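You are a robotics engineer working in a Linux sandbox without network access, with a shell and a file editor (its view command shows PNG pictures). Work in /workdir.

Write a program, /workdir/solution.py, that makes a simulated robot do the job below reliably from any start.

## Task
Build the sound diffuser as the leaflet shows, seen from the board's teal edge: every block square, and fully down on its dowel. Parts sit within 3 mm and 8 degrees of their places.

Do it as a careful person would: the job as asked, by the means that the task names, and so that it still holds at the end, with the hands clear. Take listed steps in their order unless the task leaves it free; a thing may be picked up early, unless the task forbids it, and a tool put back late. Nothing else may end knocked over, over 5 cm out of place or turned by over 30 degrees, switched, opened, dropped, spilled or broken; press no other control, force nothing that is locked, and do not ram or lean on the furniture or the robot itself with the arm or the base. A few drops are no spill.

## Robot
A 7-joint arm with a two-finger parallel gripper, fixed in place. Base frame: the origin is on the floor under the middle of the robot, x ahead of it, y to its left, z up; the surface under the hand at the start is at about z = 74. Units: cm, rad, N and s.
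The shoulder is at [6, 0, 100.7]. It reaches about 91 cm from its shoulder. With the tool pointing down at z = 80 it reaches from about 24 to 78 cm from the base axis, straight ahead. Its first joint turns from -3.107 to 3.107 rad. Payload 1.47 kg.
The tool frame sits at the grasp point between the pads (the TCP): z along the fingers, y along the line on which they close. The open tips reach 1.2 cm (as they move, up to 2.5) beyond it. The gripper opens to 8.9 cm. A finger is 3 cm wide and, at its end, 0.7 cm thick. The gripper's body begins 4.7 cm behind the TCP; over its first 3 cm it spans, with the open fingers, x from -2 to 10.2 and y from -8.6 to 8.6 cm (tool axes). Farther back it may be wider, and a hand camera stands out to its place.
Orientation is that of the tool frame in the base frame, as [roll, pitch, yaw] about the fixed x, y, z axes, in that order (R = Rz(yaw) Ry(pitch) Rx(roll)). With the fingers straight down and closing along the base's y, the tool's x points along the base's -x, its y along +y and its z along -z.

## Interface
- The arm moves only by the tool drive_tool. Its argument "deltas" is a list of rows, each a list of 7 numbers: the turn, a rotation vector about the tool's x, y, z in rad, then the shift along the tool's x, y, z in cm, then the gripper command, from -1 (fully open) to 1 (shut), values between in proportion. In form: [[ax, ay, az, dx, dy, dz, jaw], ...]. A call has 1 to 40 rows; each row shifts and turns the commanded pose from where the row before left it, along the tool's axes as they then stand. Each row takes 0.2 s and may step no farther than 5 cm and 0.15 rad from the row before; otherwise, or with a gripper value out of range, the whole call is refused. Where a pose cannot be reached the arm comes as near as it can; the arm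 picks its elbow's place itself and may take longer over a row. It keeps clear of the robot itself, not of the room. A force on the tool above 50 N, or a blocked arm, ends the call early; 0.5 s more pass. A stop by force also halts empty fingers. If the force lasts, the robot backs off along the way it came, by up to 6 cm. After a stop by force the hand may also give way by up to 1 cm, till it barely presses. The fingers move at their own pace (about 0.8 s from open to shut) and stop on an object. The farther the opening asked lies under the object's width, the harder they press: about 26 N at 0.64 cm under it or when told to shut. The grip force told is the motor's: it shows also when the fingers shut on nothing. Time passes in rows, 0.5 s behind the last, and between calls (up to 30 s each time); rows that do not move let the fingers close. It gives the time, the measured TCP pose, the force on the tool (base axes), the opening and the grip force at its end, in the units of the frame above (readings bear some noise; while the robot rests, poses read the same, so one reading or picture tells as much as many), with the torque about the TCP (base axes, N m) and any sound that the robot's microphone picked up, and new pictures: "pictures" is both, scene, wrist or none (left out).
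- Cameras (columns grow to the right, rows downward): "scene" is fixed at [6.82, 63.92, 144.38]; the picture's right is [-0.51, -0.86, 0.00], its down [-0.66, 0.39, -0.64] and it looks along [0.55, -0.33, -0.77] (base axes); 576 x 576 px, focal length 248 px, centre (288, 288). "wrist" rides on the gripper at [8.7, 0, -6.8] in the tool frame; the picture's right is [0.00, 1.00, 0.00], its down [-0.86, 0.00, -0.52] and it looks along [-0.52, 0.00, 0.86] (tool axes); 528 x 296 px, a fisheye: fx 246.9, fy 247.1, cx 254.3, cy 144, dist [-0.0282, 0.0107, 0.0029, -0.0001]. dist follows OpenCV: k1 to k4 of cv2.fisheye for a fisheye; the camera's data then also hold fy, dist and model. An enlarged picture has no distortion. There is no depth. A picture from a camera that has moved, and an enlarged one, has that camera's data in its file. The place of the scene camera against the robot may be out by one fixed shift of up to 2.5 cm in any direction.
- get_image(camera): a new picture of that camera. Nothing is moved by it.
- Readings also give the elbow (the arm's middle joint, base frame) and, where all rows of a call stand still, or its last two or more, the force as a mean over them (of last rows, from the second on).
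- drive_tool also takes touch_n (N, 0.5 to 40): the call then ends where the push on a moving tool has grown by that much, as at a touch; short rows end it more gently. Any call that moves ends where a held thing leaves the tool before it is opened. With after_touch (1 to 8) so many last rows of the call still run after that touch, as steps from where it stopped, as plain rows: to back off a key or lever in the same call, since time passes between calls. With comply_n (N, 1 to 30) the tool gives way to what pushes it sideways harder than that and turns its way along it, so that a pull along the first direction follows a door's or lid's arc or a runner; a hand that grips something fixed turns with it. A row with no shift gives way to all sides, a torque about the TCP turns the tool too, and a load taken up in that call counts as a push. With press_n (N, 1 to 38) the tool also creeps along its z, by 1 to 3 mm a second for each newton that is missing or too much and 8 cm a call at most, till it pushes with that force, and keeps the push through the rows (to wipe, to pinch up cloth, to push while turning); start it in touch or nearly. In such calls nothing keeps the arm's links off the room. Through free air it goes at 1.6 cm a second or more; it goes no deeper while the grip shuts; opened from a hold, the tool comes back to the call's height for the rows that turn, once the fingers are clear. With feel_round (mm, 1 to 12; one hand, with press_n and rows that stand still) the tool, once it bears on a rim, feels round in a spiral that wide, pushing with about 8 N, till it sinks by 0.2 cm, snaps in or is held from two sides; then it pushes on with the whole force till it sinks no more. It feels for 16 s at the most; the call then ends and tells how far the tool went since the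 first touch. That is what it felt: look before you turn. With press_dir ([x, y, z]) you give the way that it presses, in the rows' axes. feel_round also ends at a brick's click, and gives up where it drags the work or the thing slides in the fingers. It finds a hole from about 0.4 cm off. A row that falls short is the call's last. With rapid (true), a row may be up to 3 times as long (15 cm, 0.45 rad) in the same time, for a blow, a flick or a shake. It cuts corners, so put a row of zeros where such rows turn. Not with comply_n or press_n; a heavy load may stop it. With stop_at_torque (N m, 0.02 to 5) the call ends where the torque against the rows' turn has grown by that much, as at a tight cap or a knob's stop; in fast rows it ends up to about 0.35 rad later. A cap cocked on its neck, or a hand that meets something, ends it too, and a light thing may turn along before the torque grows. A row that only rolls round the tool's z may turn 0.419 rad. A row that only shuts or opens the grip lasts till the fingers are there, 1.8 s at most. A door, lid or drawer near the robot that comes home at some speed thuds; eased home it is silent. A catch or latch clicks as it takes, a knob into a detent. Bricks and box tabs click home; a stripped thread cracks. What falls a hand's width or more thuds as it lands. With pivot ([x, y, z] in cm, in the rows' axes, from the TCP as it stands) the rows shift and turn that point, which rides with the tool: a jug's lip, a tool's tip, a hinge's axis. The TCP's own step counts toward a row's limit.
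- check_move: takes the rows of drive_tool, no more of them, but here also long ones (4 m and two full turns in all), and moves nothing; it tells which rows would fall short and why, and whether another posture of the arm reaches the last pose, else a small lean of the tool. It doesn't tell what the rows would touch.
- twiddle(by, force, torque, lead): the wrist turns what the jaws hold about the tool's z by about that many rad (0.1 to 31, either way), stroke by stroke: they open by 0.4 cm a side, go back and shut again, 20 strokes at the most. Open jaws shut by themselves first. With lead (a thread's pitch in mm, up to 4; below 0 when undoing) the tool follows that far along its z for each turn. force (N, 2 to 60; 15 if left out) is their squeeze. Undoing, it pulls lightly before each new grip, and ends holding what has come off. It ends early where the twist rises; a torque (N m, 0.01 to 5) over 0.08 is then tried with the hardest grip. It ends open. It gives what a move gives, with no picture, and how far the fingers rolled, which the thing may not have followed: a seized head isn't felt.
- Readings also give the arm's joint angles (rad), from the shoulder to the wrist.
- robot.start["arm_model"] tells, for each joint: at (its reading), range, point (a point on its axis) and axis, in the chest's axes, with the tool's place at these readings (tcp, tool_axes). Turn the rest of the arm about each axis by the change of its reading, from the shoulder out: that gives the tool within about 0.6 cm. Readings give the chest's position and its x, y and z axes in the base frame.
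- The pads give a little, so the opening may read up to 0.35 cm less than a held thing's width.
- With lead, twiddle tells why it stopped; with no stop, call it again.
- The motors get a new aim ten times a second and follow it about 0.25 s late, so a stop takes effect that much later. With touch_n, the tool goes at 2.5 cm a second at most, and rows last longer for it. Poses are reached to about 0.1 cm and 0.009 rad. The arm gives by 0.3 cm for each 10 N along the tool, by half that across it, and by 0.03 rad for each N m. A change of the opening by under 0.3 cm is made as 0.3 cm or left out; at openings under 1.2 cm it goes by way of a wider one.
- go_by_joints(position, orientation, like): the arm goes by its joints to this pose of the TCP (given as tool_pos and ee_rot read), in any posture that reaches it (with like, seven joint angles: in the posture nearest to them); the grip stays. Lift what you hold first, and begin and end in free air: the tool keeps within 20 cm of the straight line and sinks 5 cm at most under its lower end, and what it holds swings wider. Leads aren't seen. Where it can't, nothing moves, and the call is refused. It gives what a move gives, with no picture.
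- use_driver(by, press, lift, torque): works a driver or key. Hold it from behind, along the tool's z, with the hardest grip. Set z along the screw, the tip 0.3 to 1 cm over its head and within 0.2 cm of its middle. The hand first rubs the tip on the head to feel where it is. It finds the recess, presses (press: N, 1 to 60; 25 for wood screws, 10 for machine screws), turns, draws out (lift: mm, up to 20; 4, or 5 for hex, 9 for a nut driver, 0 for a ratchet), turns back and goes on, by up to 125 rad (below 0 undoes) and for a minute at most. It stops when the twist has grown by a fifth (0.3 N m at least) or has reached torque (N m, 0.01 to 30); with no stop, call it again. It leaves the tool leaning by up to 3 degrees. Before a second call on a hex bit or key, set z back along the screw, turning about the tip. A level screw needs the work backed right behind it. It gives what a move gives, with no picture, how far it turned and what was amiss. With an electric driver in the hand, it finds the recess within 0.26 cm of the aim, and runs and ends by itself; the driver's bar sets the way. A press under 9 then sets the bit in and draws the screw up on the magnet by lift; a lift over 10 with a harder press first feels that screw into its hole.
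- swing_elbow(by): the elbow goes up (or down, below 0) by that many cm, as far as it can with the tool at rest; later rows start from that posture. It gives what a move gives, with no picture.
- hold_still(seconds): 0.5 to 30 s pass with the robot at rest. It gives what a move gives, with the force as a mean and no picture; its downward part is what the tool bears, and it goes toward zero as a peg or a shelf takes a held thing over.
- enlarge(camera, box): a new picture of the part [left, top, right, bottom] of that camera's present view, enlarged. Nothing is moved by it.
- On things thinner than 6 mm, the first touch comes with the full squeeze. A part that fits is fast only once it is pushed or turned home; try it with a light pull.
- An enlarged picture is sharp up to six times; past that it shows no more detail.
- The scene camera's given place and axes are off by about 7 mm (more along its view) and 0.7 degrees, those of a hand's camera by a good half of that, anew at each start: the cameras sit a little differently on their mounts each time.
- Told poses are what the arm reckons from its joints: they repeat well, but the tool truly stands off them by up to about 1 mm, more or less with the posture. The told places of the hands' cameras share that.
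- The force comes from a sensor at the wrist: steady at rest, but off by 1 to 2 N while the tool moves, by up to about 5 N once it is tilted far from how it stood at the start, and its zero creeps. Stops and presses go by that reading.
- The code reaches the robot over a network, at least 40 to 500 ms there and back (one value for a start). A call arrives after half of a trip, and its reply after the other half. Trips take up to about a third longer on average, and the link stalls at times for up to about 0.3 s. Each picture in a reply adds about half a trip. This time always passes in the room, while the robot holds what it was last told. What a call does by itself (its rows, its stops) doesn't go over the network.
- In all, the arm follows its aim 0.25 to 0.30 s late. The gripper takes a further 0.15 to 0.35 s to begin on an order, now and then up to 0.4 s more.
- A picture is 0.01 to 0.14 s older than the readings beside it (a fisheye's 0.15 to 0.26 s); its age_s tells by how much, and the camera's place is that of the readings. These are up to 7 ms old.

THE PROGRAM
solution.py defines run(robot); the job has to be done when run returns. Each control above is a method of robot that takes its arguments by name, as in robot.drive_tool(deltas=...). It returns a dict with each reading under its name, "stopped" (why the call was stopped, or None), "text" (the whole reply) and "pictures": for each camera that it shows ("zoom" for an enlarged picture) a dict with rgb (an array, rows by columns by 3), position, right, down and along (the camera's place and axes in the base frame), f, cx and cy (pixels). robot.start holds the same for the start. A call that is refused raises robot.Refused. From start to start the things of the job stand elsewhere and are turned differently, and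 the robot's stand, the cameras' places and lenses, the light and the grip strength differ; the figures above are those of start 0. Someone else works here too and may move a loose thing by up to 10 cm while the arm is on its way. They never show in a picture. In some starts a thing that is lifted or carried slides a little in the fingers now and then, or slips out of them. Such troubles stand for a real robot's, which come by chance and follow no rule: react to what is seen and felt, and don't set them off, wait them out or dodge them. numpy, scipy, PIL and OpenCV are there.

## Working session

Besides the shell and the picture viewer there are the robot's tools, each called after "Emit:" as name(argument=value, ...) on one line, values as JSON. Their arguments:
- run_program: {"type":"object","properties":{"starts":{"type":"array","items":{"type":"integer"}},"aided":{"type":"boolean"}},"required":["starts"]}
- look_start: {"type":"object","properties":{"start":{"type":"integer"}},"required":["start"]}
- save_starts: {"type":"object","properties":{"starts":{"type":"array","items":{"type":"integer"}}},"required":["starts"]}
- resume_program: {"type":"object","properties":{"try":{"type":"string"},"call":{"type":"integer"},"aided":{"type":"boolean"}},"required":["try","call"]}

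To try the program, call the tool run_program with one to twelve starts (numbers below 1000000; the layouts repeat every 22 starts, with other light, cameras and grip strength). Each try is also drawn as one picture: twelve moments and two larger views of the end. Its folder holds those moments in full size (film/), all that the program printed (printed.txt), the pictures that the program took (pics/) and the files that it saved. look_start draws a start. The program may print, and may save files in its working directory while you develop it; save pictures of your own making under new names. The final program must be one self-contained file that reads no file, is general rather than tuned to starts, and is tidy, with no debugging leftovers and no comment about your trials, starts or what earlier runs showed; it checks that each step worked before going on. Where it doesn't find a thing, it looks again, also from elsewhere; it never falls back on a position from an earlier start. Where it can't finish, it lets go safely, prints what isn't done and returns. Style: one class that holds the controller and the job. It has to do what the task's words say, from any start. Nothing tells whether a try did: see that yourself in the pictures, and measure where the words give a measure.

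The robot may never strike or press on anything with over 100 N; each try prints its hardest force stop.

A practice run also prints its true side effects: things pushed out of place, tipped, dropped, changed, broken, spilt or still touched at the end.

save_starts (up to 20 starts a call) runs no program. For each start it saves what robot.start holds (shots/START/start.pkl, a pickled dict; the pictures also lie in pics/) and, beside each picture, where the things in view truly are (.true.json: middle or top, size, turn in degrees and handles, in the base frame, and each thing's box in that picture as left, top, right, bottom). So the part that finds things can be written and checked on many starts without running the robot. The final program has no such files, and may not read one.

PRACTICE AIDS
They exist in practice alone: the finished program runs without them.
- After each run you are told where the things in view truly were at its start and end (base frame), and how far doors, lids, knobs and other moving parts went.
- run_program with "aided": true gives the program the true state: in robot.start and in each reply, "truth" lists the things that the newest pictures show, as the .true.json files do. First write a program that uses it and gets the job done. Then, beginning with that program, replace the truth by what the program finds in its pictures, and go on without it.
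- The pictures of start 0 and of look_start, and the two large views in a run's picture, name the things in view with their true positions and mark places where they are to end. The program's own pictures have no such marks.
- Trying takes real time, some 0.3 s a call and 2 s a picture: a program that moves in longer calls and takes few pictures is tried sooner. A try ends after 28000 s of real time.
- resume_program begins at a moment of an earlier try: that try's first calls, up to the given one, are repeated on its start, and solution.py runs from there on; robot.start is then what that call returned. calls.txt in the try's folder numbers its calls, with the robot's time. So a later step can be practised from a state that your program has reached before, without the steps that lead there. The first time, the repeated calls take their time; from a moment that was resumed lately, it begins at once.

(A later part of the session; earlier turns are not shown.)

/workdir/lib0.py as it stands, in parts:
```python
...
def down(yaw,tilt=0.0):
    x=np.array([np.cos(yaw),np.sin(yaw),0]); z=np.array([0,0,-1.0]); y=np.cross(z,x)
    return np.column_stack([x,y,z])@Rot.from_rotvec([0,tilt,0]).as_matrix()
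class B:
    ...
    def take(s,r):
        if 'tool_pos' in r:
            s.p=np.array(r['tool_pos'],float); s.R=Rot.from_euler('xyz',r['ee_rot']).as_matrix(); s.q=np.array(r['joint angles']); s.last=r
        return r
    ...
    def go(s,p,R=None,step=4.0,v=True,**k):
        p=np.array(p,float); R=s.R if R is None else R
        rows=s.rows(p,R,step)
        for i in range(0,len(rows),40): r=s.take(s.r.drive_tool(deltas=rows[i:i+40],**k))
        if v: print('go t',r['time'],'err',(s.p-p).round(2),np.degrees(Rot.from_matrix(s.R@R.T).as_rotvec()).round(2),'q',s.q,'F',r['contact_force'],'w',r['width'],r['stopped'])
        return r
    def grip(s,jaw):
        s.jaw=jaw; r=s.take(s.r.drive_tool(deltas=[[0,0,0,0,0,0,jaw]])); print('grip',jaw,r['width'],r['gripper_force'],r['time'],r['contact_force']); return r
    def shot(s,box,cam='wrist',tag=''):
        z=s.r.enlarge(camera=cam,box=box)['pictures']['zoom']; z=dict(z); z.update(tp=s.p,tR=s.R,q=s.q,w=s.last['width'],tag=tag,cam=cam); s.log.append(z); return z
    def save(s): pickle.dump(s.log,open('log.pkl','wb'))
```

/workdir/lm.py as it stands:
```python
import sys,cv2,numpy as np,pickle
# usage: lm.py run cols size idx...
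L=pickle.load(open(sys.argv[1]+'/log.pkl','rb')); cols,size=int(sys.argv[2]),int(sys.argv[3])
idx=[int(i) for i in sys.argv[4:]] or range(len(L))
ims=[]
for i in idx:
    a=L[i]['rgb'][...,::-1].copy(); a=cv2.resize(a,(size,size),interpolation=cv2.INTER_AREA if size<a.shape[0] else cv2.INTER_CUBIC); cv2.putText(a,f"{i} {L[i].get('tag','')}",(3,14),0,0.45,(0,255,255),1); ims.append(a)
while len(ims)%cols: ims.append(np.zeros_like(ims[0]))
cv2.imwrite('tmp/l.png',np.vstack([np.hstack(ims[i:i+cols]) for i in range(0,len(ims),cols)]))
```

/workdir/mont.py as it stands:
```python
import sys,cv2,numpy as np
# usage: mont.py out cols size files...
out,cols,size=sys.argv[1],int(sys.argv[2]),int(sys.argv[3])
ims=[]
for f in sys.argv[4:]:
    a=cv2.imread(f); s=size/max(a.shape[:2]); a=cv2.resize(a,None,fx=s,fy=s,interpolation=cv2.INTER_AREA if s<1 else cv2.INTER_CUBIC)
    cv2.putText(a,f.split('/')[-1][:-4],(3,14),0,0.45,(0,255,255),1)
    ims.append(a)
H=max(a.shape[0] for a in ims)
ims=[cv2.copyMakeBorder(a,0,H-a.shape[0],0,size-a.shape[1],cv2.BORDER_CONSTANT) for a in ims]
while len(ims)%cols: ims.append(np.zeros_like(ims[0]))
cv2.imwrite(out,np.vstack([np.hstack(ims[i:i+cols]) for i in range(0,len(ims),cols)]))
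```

```bash
cd /workdir; cat $(ls -d runs/* | tail -1)/printed.txt | sed 's/  */ /g'
```

```text
go t 2.2 err [-0.09 -0.01 -0.08] [-0.1 -0.23 -0.01] q [ 0.885 0.182 0.209 1.965 -0.051 1. -1.237] F [-0.2, 0.3, 0.4] w 8.88 None
[0, 0, 0, 0, 0, 0] 1 [-0.06 0. -0.01] [-0. 0. -0.002] [ 0.885 0.18 0.209 1.965 -0.049 1. -1.239] 3.2
[0, 0, 0, 0, 0, 0] 1 [-0.06 0. -0.01] [-0. 0. -0.002] [ 0.885 0.18 0.209 1.965 -0.049 1. -1.239] 4.1
[0, 0, 0, 0.03, 0, 0] 1 [-0.06 0. -0.01] [-0. 0. -0.002] [ 0.885 0.18 0.209 1.965 -0.049 1. -1.239] 5.1
[0, 0, 0, 0.03, 0, 0] 1 [ 0.03 0.1 -0.01] [-0. 0. -0.002] [ 0.885 0.185 0.209 1.96 -0.051 1. -1.237] 6.0
[0, 0, 0, 0.03, 0, 0] 1 [ 0.03 0.03 -0.01] [-0. 0. -0.002] [ 0.885 0.182 0.211 1.963 -0.049 1. -1.237] 7.0
[0, 0, 0, 0.03, 0, 0] 1 [ 0.03 0.03 -0.01] [-0. 0. -0.002] [ 0.885 0.182 0.211 1.963 -0.049 1. -1.237] 8.0
[0, 0, 0, 0.03, 0, 0] 1 [ 0.13 0.03 -0.02] [-0. 0. -0.002] [ 0.887 0.183 0.211 1.962 -0.051 1. -1.236] 8.9
[0, 0, 0, 0.03, 0, 0] 1 [ 0.08 0.04 -0.02] [-0. 0. -0.002] [ 0.887 0.183 0.211 1.962 -0.051 1. -1.237] 9.9
[0, 0, 0, 0.03, 0, 0] 1 [ 0.09 0.04 -0.02] [-0. 0. -0.002] [ 0.887 0.183 0.211 1.962 -0.051 1. -1.237] 10.8
[0, 0, 0, 0.03, 0, 0] 1 [ 0.21 0.03 -0.01] [-0. 0. -0.002] [ 0.887 0.183 0.213 1.96 -0.051 1. -1.234] 11.8
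[0, 0, 0, 0.03, 0, 0] 1 [ 0.2 0.03 -0.01] [-0. 0. -0.002] [ 0.887 0.183 0.211 1.96 -0.051 1. -1.234] 12.7
[0, 0, 0, 0.03, 0, 0] 1 [ 0.2 0.03 -0.01] [-0. 0. -0.002] [ 0.887 0.183 0.211 1.96 -0.051 1. -1.234] 13.7
[0, 0, 0, 0.03, 0, 0] 1 [ 0.3 0.05 -0.04] [-0. 0. -0.002] [ 0.888 0.185 0.213 1.96 -0.051 1.002 -1.232] 14.6
[0, 0, 0, 0.03, 0, 0] 1 [ 0.29 0.05 -0.04] [-0. 0. -0.002] [ 0.888 0.185 0.213 1.96 -0.051 1.002 -1.232] 15.6
[0, 0, 0, -0.03, 0, 0] 1 [ 0.29 0.05 -0.04] [-0. 0. -0.002] [ 0.888 0.185 0.213 1.96 -0.051 1.002 -1.232] 16.6
[0, 0, 0, -0.03, 0, 0] 1 [ 0.29 0.05 -0.04] [-0. 0. -0.002] [ 0.888 0.185 0.213 1.96 -0.051 1.002 -1.232] 17.5
[0, 0, 0, -0.03, 0, 0] 1 [ 0.2 0.04 -0.04] [-0. 0. -0.002] [ 0.887 0.183 0.213 1.962 -0.051 1. -1.234] 18.5
[0, 0, 0, -0.03, 0, 0] 1 [ 0.21 0.04 -0.04] [-0. 0. -0.002] [ 0.887 0.183 0.213 1.96 -0.051 1. -1.234] 19.4
[0, 0, 0, -0.03, 0, 0] 1 [ 0.21 0.04 -0.04] [-0. 0. -0.002] [ 0.887 0.183 0.213 1.96 -0.051 1. -1.234] 20.4
[0, 0, 0, -0.03, 0, 0] 1 [ 0.09 0.02 -0.04] [-0. 0. -0.002] [ 0.885 0.183 0.211 1.962 -0.051 1. -1.236] 21.4
[0, 0, 0, -0.03, 0, 0] 1 [ 0.11 0.02 -0.04] [-0. 0. -0.002] [ 0.885 0.183 0.211 1.962 -0.051 1. -1.236] 22.3
[0, 0, 0, -0.03, 0, 0] 1 [ 0.11 0.02 -0.04] [-0. 0. -0.002] [ 0.885 0.183 0.211 1.962 -0.051 1. -1.236] 23.2
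[0, 0.002, 0, 0, 0, 0] 1 [ 0.11 0.02 -0.04] [-0. 0. -0.002] [ 0.885 0.183 0.211 1.962 -0.051 1. -1.236] 24.2
[0, 0.002, 0, 0, 0, 0] 1 [ 0.08 0.01 -0.03] [ 0. 0.009 -0.002] [ 0.881 0.18 0.211 1.967 -0.04 0.995 -1.244] 25.1
[0, 0.002, 0, 0, 0, 0] 1 [ 0.1 0.01 -0.04] [ 0. 0.009 -0.002] [ 0.881 0.18 0.211 1.965 -0.04 0.995 -1.244] 26.1
[0, 0.002, 0, 0, 0, 0] 1 [ 0.1 0.01 -0.04] [ 0. 0.009 -0.002] [ 0.881 0.18 0.211 1.965 -0.04 0.995 -1.244] 27.0
[0, 0.002, 0, 0, 0, 0] 1 [ 0.1 0.01 -0.04] [ 0. 0.009 -0.002] [ 0.881 0.18 0.211 1.965 -0.04 0.995 -1.244] 28.0
[0, 0.002, 0, 0, 0, 0] 1 [ 0.07 0.01 -0.04] [-0.002 0.018 -0.002] [ 0.878 0.178 0.213 1.97 -0.03 0.991 -1.255] 28.9
[0, 0.002, 0, 0, 0, 0] 1 [ 0.08 0.01 -0.04] [-0.002 0.018 -0.002] [ 0.878 0.178 0.213 1.969 -0.03 0.991 -1.255] 29.9
[0, 0.002, 0, 0, 0, 0] 1 [ 0.08 0.01 -0.03] [-0.002 0.018 -0.002] [ 0.878 0.178 0.213 1.97 -0.03 0.991 -1.255] 30.8
[0, 0.002, 0, 0, 0, 0] 1 [ 0.08 0.01 -0.04] [-0.002 0.018 -0.002] [ 0.878 0.178 0.213 1.969 -0.03 0.991 -1.255] 31.7
[0, 0.002, 0, 0, 0, 0] 1 [ 0.08 0.01 -0.04] [-0.002 0.018 -0.002] [ 0.878 0.178 0.213 1.969 -0.03 0.991 -1.255] 32.7
[0, -0.002, 0, 0, 0, 0] 1 [ 0.08 0.01 -0.04] [-0.002 0.018 -0.002] [ 0.878 0.178 0.213 1.97 -0.03 0.991 -1.255] 33.6
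[0, -0.002, 0, 0, 0, 0] 1 [ 0.08 0.01 -0.04] [-0.002 0.018 -0.002] [ 0.878 0.178 0.213 1.97 -0.03 0.991 -1.255] 34.6
[0, -0.002, 0, 0, 0, 0] 1 [ 0.08 0.01 -0.04] [-0.002 0.018 -0.002] [ 0.878 0.178 0.213 1.969 -0.03 0.991 -1.255] 35.5
[0, -0.002, 0, 0, 0, 0] 1 [ 0.08 0.01 -0.04] [-0.002 0.018 -0.002] [ 0.878 0.178 0.213 1.97 -0.03 0.991 -1.255] 36.5
[0, -0.002, 0, 0, 0, 0] 1 [ 0.08 0.01 -0.04] [-0.002 0.018 -0.002] [ 0.878 0.178 0.213 1.97 -0.03 0.991 -1.255] 37.4
[0, -0.002, 0, 0, 0, 0] 1 [ 0.11 0.01 -0.04] [-0.002 0.01 -0.002] [ 0.881 0.18 0.213 1.965 -0.04 0.995 -1.244] 38.4
[0, -0.002, 0, 0, 0, 0] 1 [ 0.1 0.01 -0.04] [ 0. 0.01 -0.002] [ 0.881 0.18 0.213 1.965 -0.04 0.995 -1.244] 39.4
[0, -0.002, 0, 0, 0, 0] 1 [ 0.1 0.01 -0.04] [ 0. 0.01 -0.002] [ 0.881 0.18 0.213 1.965 -0.04 0.995 -1.244] 40.3
[0, 0, 0.002, 0, 0, 0] 1 [ 0.1 0.01 -0.04] [ 0. 0.01 -0.002] [ 0.881 0.18 0.213 1.965 -0.04 0.995 -1.244] 41.3
[0, 0, 0.002, 0, 0, 0] 1 [ 0.1 0.01 -0.04] [ 0. 0.01 -0.002] [ 0.881 0.18 0.213 1.965 -0.04 0.995 -1.244] 42.2
[0, 0, 0.002, 0, 0, 0] 1 [ 0.1 0.01 -0.04] [-0. 0.009 0.007] [ 0.881 0.18 0.211 1.965 -0.04 0.995 -1.236] 43.1
[0, 0, 0.002, 0, 0, 0] 1 [ 0.1 0.01 -0.04] [-0. 0.009 0.007] [ 0.881 0.18 0.211 1.965 -0.04 0.995 -1.236] 44.1
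[0, 0, 0.002, 0, 0, 0] 1 [ 0.1 0.01 -0.04] [-0. 0.009 0.007] [ 0.881 0.18 0.211 1.965 -0.04 0.995 -1.236] 45.0
[0, 0, 0.002, 0, 0, 0] 1 [ 0.1 0.01 -0.04] [-0. 0.009 0.007] [ 0.881 0.18 0.211 1.965 -0.04 0.995 -1.236] 46.0
[0, 0, 0.002, 0, 0, 0] 1 [ 0.1 0.01 -0.04] [-0. 0.009 0.007] [ 0.881 0.18 0.211 1.965 -0.04 0.995 -1.236] 46.9
[0, 0, 0.002, 0, 0, 0] 1 [ 0.1 0.01 -0.03] [-0. 0.009 0.016] [ 0.883 0.18 0.211 1.967 -0.04 0.995 -1.227] 47.9
[0, 0, 0, 0, 0, 0.5] 2 [0.12 0.05 0.93] [-0. 0.009 0.016] [ 0.883 0.192 0.211 1.979 -0.044 0.97 -1.225] 49.0
[0, 0, 0, 0, 0, 0.5] 2 [0.06 0.03 1.97] [-0. 0.009 0.016] [ 0.881 0.206 0.211 1.995 -0.049 0.942 -1.223] 50.3
[0, 0, 0, 0, 0, 0.5] 2 [0.08 0.04 2.98] [-0. 0.009 0.016] [ 0.881 0.22 0.211 2.005 -0.052 0.918 -1.22 ] 51.4
[0, 0, 0, 0, 0, 0.5] 2 [0.07 0.07 3.93] [-0. 0.009 0.016] [ 0.881 0.234 0.211 2.016 -0.058 0.892 -1.216] 52.5
[0, 0, 0, 0, 0, 0.5] 2 [0.1 0.04 4.95] [-0. 0.009 0.016] [ 0.881 0.25 0.211 2.028 -0.063 0.867 -1.213] 53.7
[0, 0, 0, 0, 0, 0.5] 2 [0.1 0.04 5.94] [0.0022 0.009 0.016 ] [ 0.881 0.267 0.211 2.037 -0.068 0.843 -1.21 ] 54.9
[0, 0, 0, 0, 0, 0.5] 2 [0.11 0.07 6.95] [0.0022 0.009 0.016 ] [ 0.881 0.284 0.211 2.046 -0.075 0.819 -1.204] 56.0
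[0, 0, 0, 0, 0, 0.5] 2 [0.12 0.02 7.95] [0.0022 0.007 0.016 ] [ 0.883 0.302 0.209 2.054 -0.082 0.792 -1.201] 57.2
[0, 0, 0, 0, 0, 0.5] 2 [ 0.16 -0.01 8.98] [0.0022 0.007 0.016 ] [ 0.883 0.321 0.208 2.061 -0.089 0.766 -1.196] 58.3
[0, 0, 0, 0, 0, 0.5] 2 [ 0.14 -0.03 9.96] [0.0022 0.007 0.016 ] [ 0.885 0.339 0.206 2.068 -0.096 0.742 -1.19 ] 59.5
[0, 0, 0, 0, 0, -0.5] 2 [ 0.13 -0.03 8.94] [0.0022 0.009 0.016 ] [ 0.88 0.319 0.211 2.063 -0.089 0.766 -1.196] 60.6
[0, 0, 0, 0, 0, -0.5] 2 [0.12 0.04 7.9 ] [-0. 0.009 0.016] [ 0.876 0.302 0.215 2.054 -0.084 0.792 -1.199] 61.7
[0, 0, 0, 0, 0, -0.5] 2 [0.13 0.03 6.91] [-0. 0.009 0.016] [ 0.874 0.284 0.22 2.046 -0.079 0.817 -1.203] 62.9
[0, 0, 0, 0, 0, -0.5] 2 [0.12 0.03 5.91] [-0. 0.009 0.016] [ 0.871 0.267 0.223 2.037 -0.073 0.843 -1.206] 64.0
{'stopped': None, 'text': 'every row is in reach', 'every row is in reach': '', 'pictures': {}}
{'stopped': None, 'text': 'would fall short: row 1 (row 1: the arm is stretched; short by 3.9 cm and 0.192 rad; no clear posture reaches the last pose from here; it does with the tool turned by [0.419, -0.314, 0.0] rad about the base axes)', 'would fall short': 'row 1 (row 1: the arm is stretched; short by 3.9 cm and 0.192 rad; no clear posture reaches the last pose from here; it does with the tool turned by [0.419, -0.314, 0.0] rad about the base axes)', 'pictures': {}}
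{'stopped': None, 'text': 'every row is in reach', 'every row is in reach': '', 'pictures': {}}
```

```bash
cd /workdir; cat > p3.py <<'E'
def run(robot):
    b=B(robot)
    by=-.7806; u=np.array([np.cos(by),np.sin(by)]); v=np.array([-u[1],u[0]]); c=np.array([31.713,47.479])+.11*v
    def exact(p,R):
        for i in range(4):
            b.go(p,R,v=False)
            if np.abs(b.p-p)[:2].max()<.055 and np.abs(Rot.from_matrix(b.R.T@R).as_rotvec()).max()<.006: break
    def pick(x,y,yaw,h):
        R=down(np.radians(yaw)); b.jaw=-.4
        b.go([*b.p[:2],92],v=False); b.go([x,y,92],R,v=False); exact([x,y,74+h+6],R); b.shot([144,36,384,276],tag='pre')
        exact([x,y,74+h+.4],R); b.grip(1); b.shot([164,96,364,296],tag='grip'); b.go([x,y,92]); b.shot([164,96,364,296],tag='up')
    def rel(p): return np.round([(p[:2]-c)@u,(p[:2]-c)@v,p[2]],2)
    def tries(i,j,h,offs,z0=2.0):
        R=down(by+np.pi); t=c+(i-2)*4.2*u+(j-1.5)*4.2*v; zs=75.6+h+.4
        b.go([*t,92],R,v=False)
        for du,dv in offs:
            p=np.array([*(t+du*u+dv*v),zs+z0]); exact(p,R); p0=rel(b.p)
            n=int((z0+.6)/.2)
            r=b.take(robot.drive_tool(deltas=[[*[0,0,0],*map(float,b.R.T@[0,0,-.2]),1]]*n,touch_n=10)); F=np.array(r['contact_force'])
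            print((du,dv),'from',(p0-[(i-2)*4.2,(j-1.5)*4.2,zs]).round(2),'to',(rel(b.p)-[(i-2)*4.2,(j-1.5)*4.2,zs]).round(2),'F',rel(F+[*c,0]),'T',r['torque'],'w',r['width'],r['stopped'],r.get('sound'))
            if (du,dv)!=offs[-1]: r=b.go(b.p+[0,0,zs+z0-b.p[2]],v=False,step=.5)
        print(r['text'])
        b.shot([164,96,364,296],tag='seated'); b.grip(-.2); b.go(b.p+[0,0,6]); b.shot([144,36,384,276],tag='after')
    pick(43.1,27.2,71,2.54)
    b.go([30,30,100],down(np.radians(135),0)); b.go([30,30,100],down(np.radians(135),1.7))
    s=robot.start['pictures']['scene']; q=b.p-s['position']; uu=s['f']*(q@s['right'])/(q@s['along'])+288; vv=s['f']*(q@s['down'])/(q@s['along'])+288
    b.shot([uu-40,vv-40,uu+40,vv+40],'scene','hole'); b.shot([164,96,364,296],tag='tilted')
    b.go([30,30,100],down(np.radians(135),0))
    tries(2,0,2.54,[(0,.0),(.1,0),(.2,0),(.3,0),(-.1,0),(-.2,0),(-.3,0),(0,.1),(0,.2),(0,.3),(0,-.1),(0,-.2),(0,-.3),(0,.001)])
    pick(20.8,37.9,97,5.08)
    tries(1,0,5.08,[(0,.0),(.1,0),(.2,0),(.3,0),(-.1,0),(-.2,0),(0,.2),(0,-.2),(0,.001)],3.2)
    b.save()
E
cat lib0.py p3.py > solution.py
```

```text
(no output)
```

Emit:
run_program(starts=[1])

```text
start 1: the program ran to its end; ended at 199 s after 124 calls; force stops 0; side effects: none; picture: runs/006_start1/film.png
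truly, at the start (base frame, cm): medium diffuser block middle [12.2, 54.5, 77.8], turned 47.0 degrees; short diffuser block middle [43.7, 59.6, 75.3], turned -42.0 degrees; tall diffuser block middle [-8.6, 69.4, 79.1], turned 154.0 degrees; low diffuser block middle [56.3, 41.6, 76.5], turned 90.0 degrees; medium diffuser block middle [31.9, 73.3, 77.8], turned -23.0 degrees; low diffuser block middle [58.2, 18.2, 76.5], turned -130.0 degrees; tall diffuser block middle [60.8, 30.4, 79.1], turned 171.0 degrees; medium diffuser block middle [50.3, 35.6, 77.8], turned -110.0 degrees; short diffuser block middle [43.1, 27.2, 75.3], turned 71.0 degrees; medium diffuser block middle [14.6, 62.1, 77.8], turned 70.0 degrees; low diffuser block middle [20.8, 37.9, 76.5], turned -83.0 degrees; short diffuser block middle [26.7, 68.0, 75.3], turned -125.0 degrees; tall diffuser block middle [50.6, 16.0, 79.1], turned 25.0 degrees; tall diffuser block middle [8.7, 73.5, 79.1], turned -180.0 degrees; low diffuser block middle [1.7, 54.7, 76.5], turned -144.0 degrees; short diffuser block middle [8.6, 44.0, 75.3], turned 3.0 degrees
truly, at the end (base frame, cm): medium diffuser block middle [12.2, 54.5, 77.8], turned 47.0 degrees; short diffuser block middle [43.7, 59.6, 75.3], turned -42.0 degrees; tall diffuser block middle [-8.6, 69.4, 79.1], turned 154.0 degrees; low diffuser block middle [56.3, 41.6, 76.5], turned 90.0 degrees; medium diffuser block middle [31.9, 73.3, 77.8], turned -23.0 degrees; low diffuser block middle [58.2, 18.2, 76.5], turned -130.0 degrees; medium diffuser block middle [50.3, 35.6, 77.8], turned -110.0 degrees; short diffuser block middle [27.4, 42.9, 76.8], turned 135.0 degrees; medium diffuser block middle [14.6, 62.1, 77.8], turned 70.0 degrees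; low diffuser block middle [24.4, 45.8, 78.0], turned -45.0 degrees; short diffuser block middle [26.7, 68.0, 75.3], turned -125.0 degrees; tall diffuser block middle [50.6, 16.0, 79.1], turned 25.0 degrees; tall diffuser block middle [8.7, 73.5, 79.1], turned -180.0 degrees; low diffuser block middle [1.7, 54.7, 76.5], turned -144.0 degrees; short diffuser block middle [8.6, 44.0, 75.3], turned 3.0 degrees; low diffuser block middle [24.7, 27.6, 76.5], turned -132.0 degrees
 asked; the commanded pose now lies on the row's line, as far along as the tool got None
(0.2, 0) from [0.22 0.   3.12] to [0.12 0.02 0.85] F [-0.49  0.5   0.3 ] T [-0.04, 0.08, 0.01] w 4.0 stopped in row 16: the force on the tool changed by as much as was asked; the commanded pose now lies on the row's line, as far along as the tool got None
(0.3, 0) from [0.31 0.01 3.18] to [ 0.24 -0.04 -0.14] F [-0.5  -0.35  0.8 ] T [0.0, -0.02, 0.01] w 4.0 stopped in row 19: the force on the tool changed by as much as was asked; the commanded pose now lies on the row's line, as far along as the tool got None
(-0.1, 0) from [-0.07 -0.03  3.19] to [-0.06  0.01  1.08] F [ 0.63 -0.36  0.6 ] T [0.0, 0.05, -0.01] w 4.0 stopped in row 15: the force on the tool changed by as much as was asked; the commanded pose now lies on the row's line, as far along as the tool got None
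(-0.2, 0) from [-0.19  0.    3.16] to [-0.17  0.04  1.05] F [ 0.14 -0.    0.7 ] T [-0.05, 0.0, 0.02] w 4.0 stopped in row 15: the force on the tool changed by as much as was asked; the commanded pose now lies on the row's line, as far along as the tool got None
(0, 0.2) from [0.02 0.21 3.25] to [0.05 0.13 0.97] F [ 0.63 -0.64  0.2 ] T [-0.05, -0.01, 0.01] w 4.0 stopped in row 15: the force on the tool changed by as much as was asked; the commanded pose now lies on the row's line, as far along as the tool got None
(0, -0.2) from [ 0.02 -0.19  3.16] to [ 0.1  -0.13 -0.15] F [1.91 0.2  7.9 ] T [-0.12, 0.11, 0.02] w 4.0 None None
(0, 0.001) from [0.   0.01 3.26] to [-0.01 -0.04  0.9 ] F [ 0.64 -0.22  0.  ] T [-0.05, 0.01, 0.01] w 4.0 stopped in row 16: the force on the tool changed by as much as was asked; the commanded pose now lies on the row's line, as far along as the tool got None
time: 195.6
tool_pos: [24.34, 46.02, 81.98]
ee_rot: [-3.14, 0.002, 2.36]
contact_force: [0.3, -0.6, 0.0]
torque: [-0.05, 0.01, 0.01]
width: 4.0
gripper_force: 28.0
joint angles: [0.878, 0.311, 0.323, 2.122, -0.147, 0.731, -1.063]
elbow: [13.51, 11.61, 127.1]
joints allow a turn about the tool's z of: [4.363, -2.618]
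chest position: [0.01, -0.0, 100.72]
chest axes: [[1.0, 0.0, 0.0], [0.0, 1.0, 0.0], [0.0, 0.0, 1.0]]
stopped in row 16: the force on the tool changed by as much as was asked; the commanded pose now lies on the row's line, as far along as the tool got
grip -0.2 5.29 0.0 197.2 [0.1, 0.1, 0.1]
go t 198.3 err [-0.02  0.04  0.02] [0. 0. 0.] q [ 0.855  0.201  0.353  2.07  -0.091  0.885 -1.101] F [0.7, -0.4, 0.1] w 5.29 None
```

```bash
cd /workdir; R=$(ls -d runs/* | tail -1); cat $R/printed.txt | sed 's/  */ /g' | grep -v '^chest\|^elbow\|^joint' | cut -c1-210; python3 lm.py $R 4 400
```

```text
grip 1 4.0 27.3 11.1 [0.3, -0.1, 0.2]
go t 12.9 err [ 0.01 -0.01 -0.04] [-0.05 0.02 -0. ] q [ 6.530e-01 2.400e-02 -2.100e-02 2.154e+00 2.000e-03 9.670e-01
 -6.090e-01] F [0.1, 0.2, -0.1] w 4.0 None
go t 15.7 err [-0.05 0.04 -0.03] [-0.15 -0.02 -0.13] q [ 0.824 -0.307 0.066 2.258 0.019 1.19 -1.475] F [0.5, 0.0, -0.1] w 4.0 None
go t 19.2 err [ 0.06 -0.01 0.03] [ 0.32 0.13 -0.44] q [ 0.682 0.361 -0.487 2.206 1.246 2.121 -2.632] F [0.2, 0.4, -0.3] w 4.0 None
go t 23.3 err [0.04 0.05 0.01] [ 0.11 -0.35 0.1 ] q [ 0.864 -0.311 0.031 2.262 0.007 1.183 -1.468] F [0.2, 0.2, -0.4] w 4.0 None
(0, 0.0) from [-0.02 0.04 1.97] to [-0.03 0.04 0.93] F [0.64 0.63 0.1 ] T [-0.05, 0.1, 0.0] w 4.0 stopped in row 9: the force on the tool changed by as much as was asked; the commanded pose now lies on the row'
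(0.1, 0) from [0.08 0.01 1.98] to [ 0.14 0.01 -0.05] F [ 0.42 -0. 0.6 ] T [0.02, 0.08, 0.01] w 4.0 stopped in row 13: the force on the tool changed by as much as was asked; the commanded pose now lies on the ro
(0.2, 0) from [ 0.14 -0.01 2.04] to [ 0.14 0.03 -0.06] F [0.57 0.14 0.8 ] T [0.0, 0.1, 0.01] w 4.0 stopped in row 13: the force on the tool changed by as much as was asked; the commanded pose now lies on the ro
(0.3, 0) from [ 0.29 -0.04 2.05] to [ 0.24 -0.01 0.93] F [-1.34 -0.21 1.7 ] T [0.0, 0.09, 0.01] w 4.0 stopped in row 10: the force on the tool changed by as much as was asked; the commanded pose now lies on the
(-0.1, 0) from [-0.01 0.11 2. ] to [0.03 0.1 0.95] F [ 0.63 -0.36 0.9 ] T [-0.02, 0.0, 0.0] w 4.0 stopped in row 9: the force on the tool changed by as much as was asked; the commanded pose now lies on the row'
(-0.2, 0) from [-0.2 -0.04 1.97] to [-0.23 0.04 1.1 ] F [0.28 0.14 0.4 ] T [0.0, 0.05, 0.0] w 4.0 stopped in row 8: the force on the tool changed by as much as was asked; the commanded pose now lies on the row'
(-0.3, 0) from [-0.29 0.07 2.05] to [-0.34 0.16 1.12] F [ 0.21 -0.07 0.6 ] T [-0.03, 0.01, 0.0] w 4.0 stopped in row 8: the force on the tool changed by as much as was asked; the commanded pose now lies on the 
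(0, 0.1) from [-0.02 0.13 1.96] to [0.01 0.12 0.95] F [ 0.92 -0.22 0.6 ] T [-0.02, 0.05, 0.0] w 4.0 stopped in row 9: the force on the tool changed by as much as was asked; the commanded pose now lies on the ro
(0, 0.2) from [-0.02 0.15 1.95] to [-0.01 0.16 0.97] F [ 0.49 -0.21 1. ] T [-0.09, 0.05, 0.0] w 4.0 stopped in row 9: the force on the tool changed by as much as was asked; the commanded pose now lies on the ro
(0, 0.3) from [0. 0.26 1.97] to [-0.02 0.22 1.04] F [ 0.49 -0.64 0.3 ] T [-0.01, 0.05, 0.0] w 4.0 stopped in row 8: the force on the tool changed by as much as was asked; the commanded pose now lies on the row'
(0, -0.1) from [-0.03 -0.1 1.98] to [-0.03 -0.04 -0.1 ] F [0. 0.28 0.5 ] T [-0.09, 0.01, 0.0] w 4.0 stopped in row 13: the force on the tool changed by as much as was asked; the commanded pose now lies on the r
(0, -0.2) from [-0.04 -0.18 2.02] to [-0.05 -0.15 -0.1 ] F [0. 0.28 0.2 ] T [0.01, -0.01, 0.01] w 4.0 stopped in row 13: the force on the tool changed by as much as was asked; the commanded pose now lies on the
(0, -0.3) from [ 0.04 -0.28 2.06] to [ 0.02 -0.2 -0.08] F [ 1.41 -0.86 9.1 ] T [-0.1, 0.2, 0.06] w 4.0 None None
(0, 0.001) from [-0.03 0.02 1.93] to [-0.03 -0.03 0.88] F [-0.07 -0.21 -0.8 ] T [0.03, -0.03, 0.02] w 4.0 stopped in row 9: the force on the tool changed by as much as was asked; the commanded pose now lies on 
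time: 114.8
tool_pos: [27.32, 43.08, 79.42]
ee_rot: [-3.14, -0.002, 2.363]
contact_force: [-0.2, -0.1, -0.8]
torque: [0.03, -0.03, 0.02]
width: 4.0
gripper_force: 27.0
stopped in row 9: the force on the tool changed by as much as was asked; the commanded pose now lies on the row's line, as far along as the tool got
grip -0.2 5.32 0.0 116.5 [0.6, 0.2, -0.1]
go t 117.7 err [-0.1 -0.07 -0.04] [0. 0. 0.] q [ 0.888 0.188 0.229 2.161 -0.054 0.798 -1.211] F [-0.1, -0.3, -0.4] w 5.32 None
grip 1 4.0 27.6 126.7 [0.4, 0.3, -0.1]
go t 128.5 err [-0.02 -0.02 0.08] [0. 0. 0.] q [ 0.871 -0.161 0.318 2.346 0.065 0.949 -0.546] F [-0.2, 0.0, 0.0] w 4.0 None
(0, 0.0) from [0.05 0.08 3.2 ] to [0.01 0. 0.75] F [ 0.42 -0. -0.5 ] T [-0.03, 0.07, 0.01] w 4.0 stopped in row 16: the force on the tool changed by as much as was asked; the commanded pose now lies on the row'
(0.1, 0) from [ 0.14 -0.03 3.18] to [ 0.14 0.01 -0.14] F [-0.14 -0.14 0.6 ] T [-0.03, -0.01, 0.0] w 4.0 stopped in row 19: the force on the tool changed by as much as was asked; the commanded pose now lies on t
(0.2, 0) from [0.22 0. 3.12] to [0.12 0.02 0.85] F [-0.49 0.5 0.3 ] T [-0.04, 0.08, 0.01] w 4.0 stopped in row 16: the force on the tool changed by as much as was asked; the commanded pose now lies on the row's
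(0.3, 0) from [0.31 0.01 3.18] to [ 0.24 -0.04 -0.14] F [-0.5 -0.35 0.8 ] T [0.0, -0.02, 0.01] w 4.0 stopped in row 19: the force on the tool changed by as much as was asked; the commanded pose now lies on the 
(-0.1, 0) from [-0.07 -0.03 3.19] to [-0.06 0.01 1.08] F [ 0.63 -0.36 0.6 ] T [0.0, 0.05, -0.01] w 4.0 stopped in row 15: the force on the tool changed by as much as was asked; the commanded pose now lies on th
(-0.2, 0) from [-0.19 0. 3.16] to [-0.17 0.04 1.05] F [ 0.14 -0. 0.7 ] T [-0.05, 0.0, 0.02] w 4.0 stopped in row 15: the force on the tool changed by as much as was asked; the commanded pose now lies on the row
(0, 0.2) from [0.02 0.21 3.25] to [0.05 0.13 0.97] F [ 0.63 -0.64 0.2 ] T [-0.05, -0.01, 0.01] w 4.0 stopped in row 15: the force on the tool changed by as much as was asked; the commanded pose now lies on the 
(0, -0.2) from [ 0.02 -0.19 3.16] to [ 0.1 -0.13 -0.15] F [1.91 0.2 7.9 ] T [-0.12, 0.11, 0.02] w 4.0 None None
(0, 0.001) from [0. 0.01 3.26] to [-0.01 -0.04 0.9 ] F [ 0.64 -0.22 0. ] T [-0.05, 0.01, 0.01] w 4.0 stopped in row 16: the force on the tool changed by as much as was asked; the commanded pose now lies on the 
time: 195.6
tool_pos: [24.34, 46.02, 81.98]
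ee_rot: [-3.14, 0.002, 2.36]
contact_force: [0.3, -0.6, 0.0]
torque: [-0.05, 0.01, 0.01]
width: 4.0
gripper_force: 28.0
stopped in row 16: the force on the tool changed by as much as was asked; the commanded pose now lies on the row's line, as far along as the tool got
grip -0.2 5.29 0.0 197.2 [0.1, 0.1, 0.1]
go t 198.3 err [-0.02 0.04 0.02] [0. 0. 0.] q [ 0.855 0.201 0.353 2.07 -0.091 0.885 -1.101] F [0.7, -0.4, 0.1] w 5.29 None
```

View /workdir/tmp/l.png

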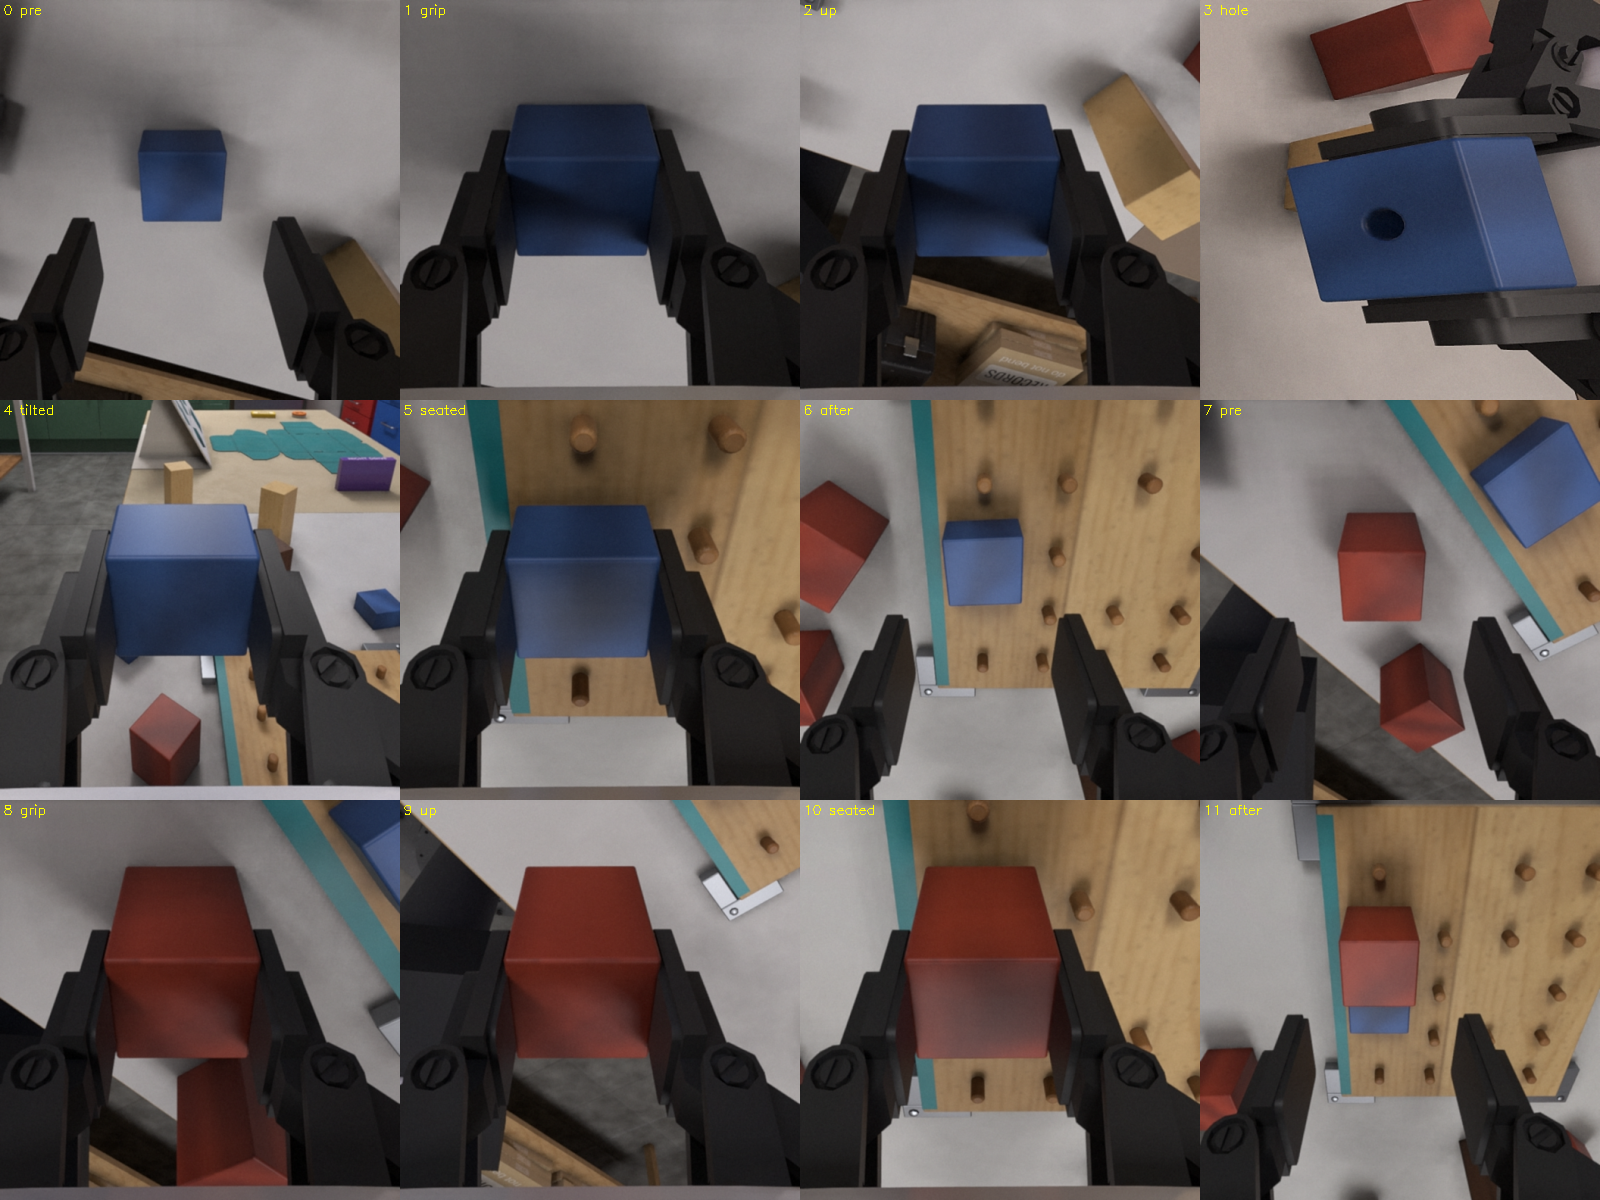

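```bash
cd /workdir
cat > c1.py <<'E'
import pickle,numpy as np,cv2,json
import sys
def proj(p,P):
    q=(P-p['position'])@np.column_stack([p['right'],p['down'],p['along']])
    r=np.hypot(q[...,0],q[...,1]); t=np.arctan2(r,q[...,2]); k=p['dist']; d=t*(1+k[0]*t**2+k[1]*t**4+k[2]*t**6+k[3]*t**8)/r
    return np.stack([p['f']*d*q[...,0]+p['cx']-.5,p['fy']*d*q[...,1]+p['cy']-.5],-1)
ws=[];plot=np.full((700,1400,3),255,'u1')
col={'short':(255,0,0),'low':(0,0,255),'medium':(20,50,90),'tall':(0,190,230)}
for s in range(24):
    d=pickle.load(open(f'shots/{s}/start.pkl','rb')); p=d['pictures']['wrist']; im=p['rgb']; ws.append(cv2.resize(im,None,fx=.62,fy=.62,interpolation=cv2.INTER_AREA))
    px=im.reshape(-1,3).astype(float); sat=1-px.min(1)/(px.max(1)+1); sel=(sat<.3); lum=px.mean(1); sel&=lum>np.percentile(lum[sel],70); w=np.median(px[sel],0)
    print(s,w,end='; ')
    for t in json.load(open(f'shots/{s}/pics/000_wrist.true.json'))['things']:
        k=t['name'].split()[0]
        if k not in col: continue
        for z in (t['foot_top_z'][1],74.8):
            u,v=proj(p,np.array([*t['centre'][:2],z])).round().astype(int)
            if 2<u<525 and 2<v<185:
                c=np.log((im[v-1:v+2,u-1:u+2].reshape(-1,3).mean(0)+4)/(w+4))
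                cv2.circle(plot,(int(350+(c[0]-c[1])*300),int(350-(c[1]-c[2])*300)),2,col[k],-1)
                cv2.circle(plot,(int(1050+(c[0]-c[2])*250),int(100-c.max()*250)),2,col[k],-1)
for k in range(-2,3):
    cv2.line(plot,(350+150*k,0),(350+150*k,700),(200,200,200)); cv2.line(plot,(0,350+150*k),(700,350+150*k),(200,200,200)); cv2.line(plot,(1050+125*k,0),(1050+125*k,700),(200,200,200)); cv2.line(plot,(700,350+125*k),(1400,350+125*k),(200,200,200))
a=np.vstack([np.hstack(ws[i:i+6]) for i in range(0,24,6)])[...,::-1]
plot=cv2.resize(plot,None,fx=.7,fy=.7,interpolation=cv2.INTER_AREA)
cv2.imwrite('tmp/a.png',np.vstack([a,cv2.copyMakeBorder(plot,0,0,0,a.shape[1]-plot.shape[1],0)]))
E
python3 c1.py
```

```text
0 [178. 165. 152.]; 1 [161. 155. 153.]; 2 [176. 158. 145.]; 3 [195. 185. 181.]; 4 [189. 169. 151.]; 5 [149. 138. 129.]; 6 [180. 171. 164.]; 7 [215. 199. 186.]; 8 [220. 214. 203.]; 9 [146. 133. 122.]; 10 [214. 196. 179.]; 11 [198. 181. 154.]; 12 [233. 207. 182.]; 13 [218. 203. 192.]; 14 [147. 134. 123.]; 15 [196. 182. 160.]; 16 [189. 176. 169.]; 17 [160. 150. 137.]; 18 [193. 169. 143.]; 19 [162. 149. 135.]; 20 [188. 167. 145.]; 21 [203. 185. 178.]; 22 [177. 163. 149.]; 23 [217. 200. 180.]; 
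```

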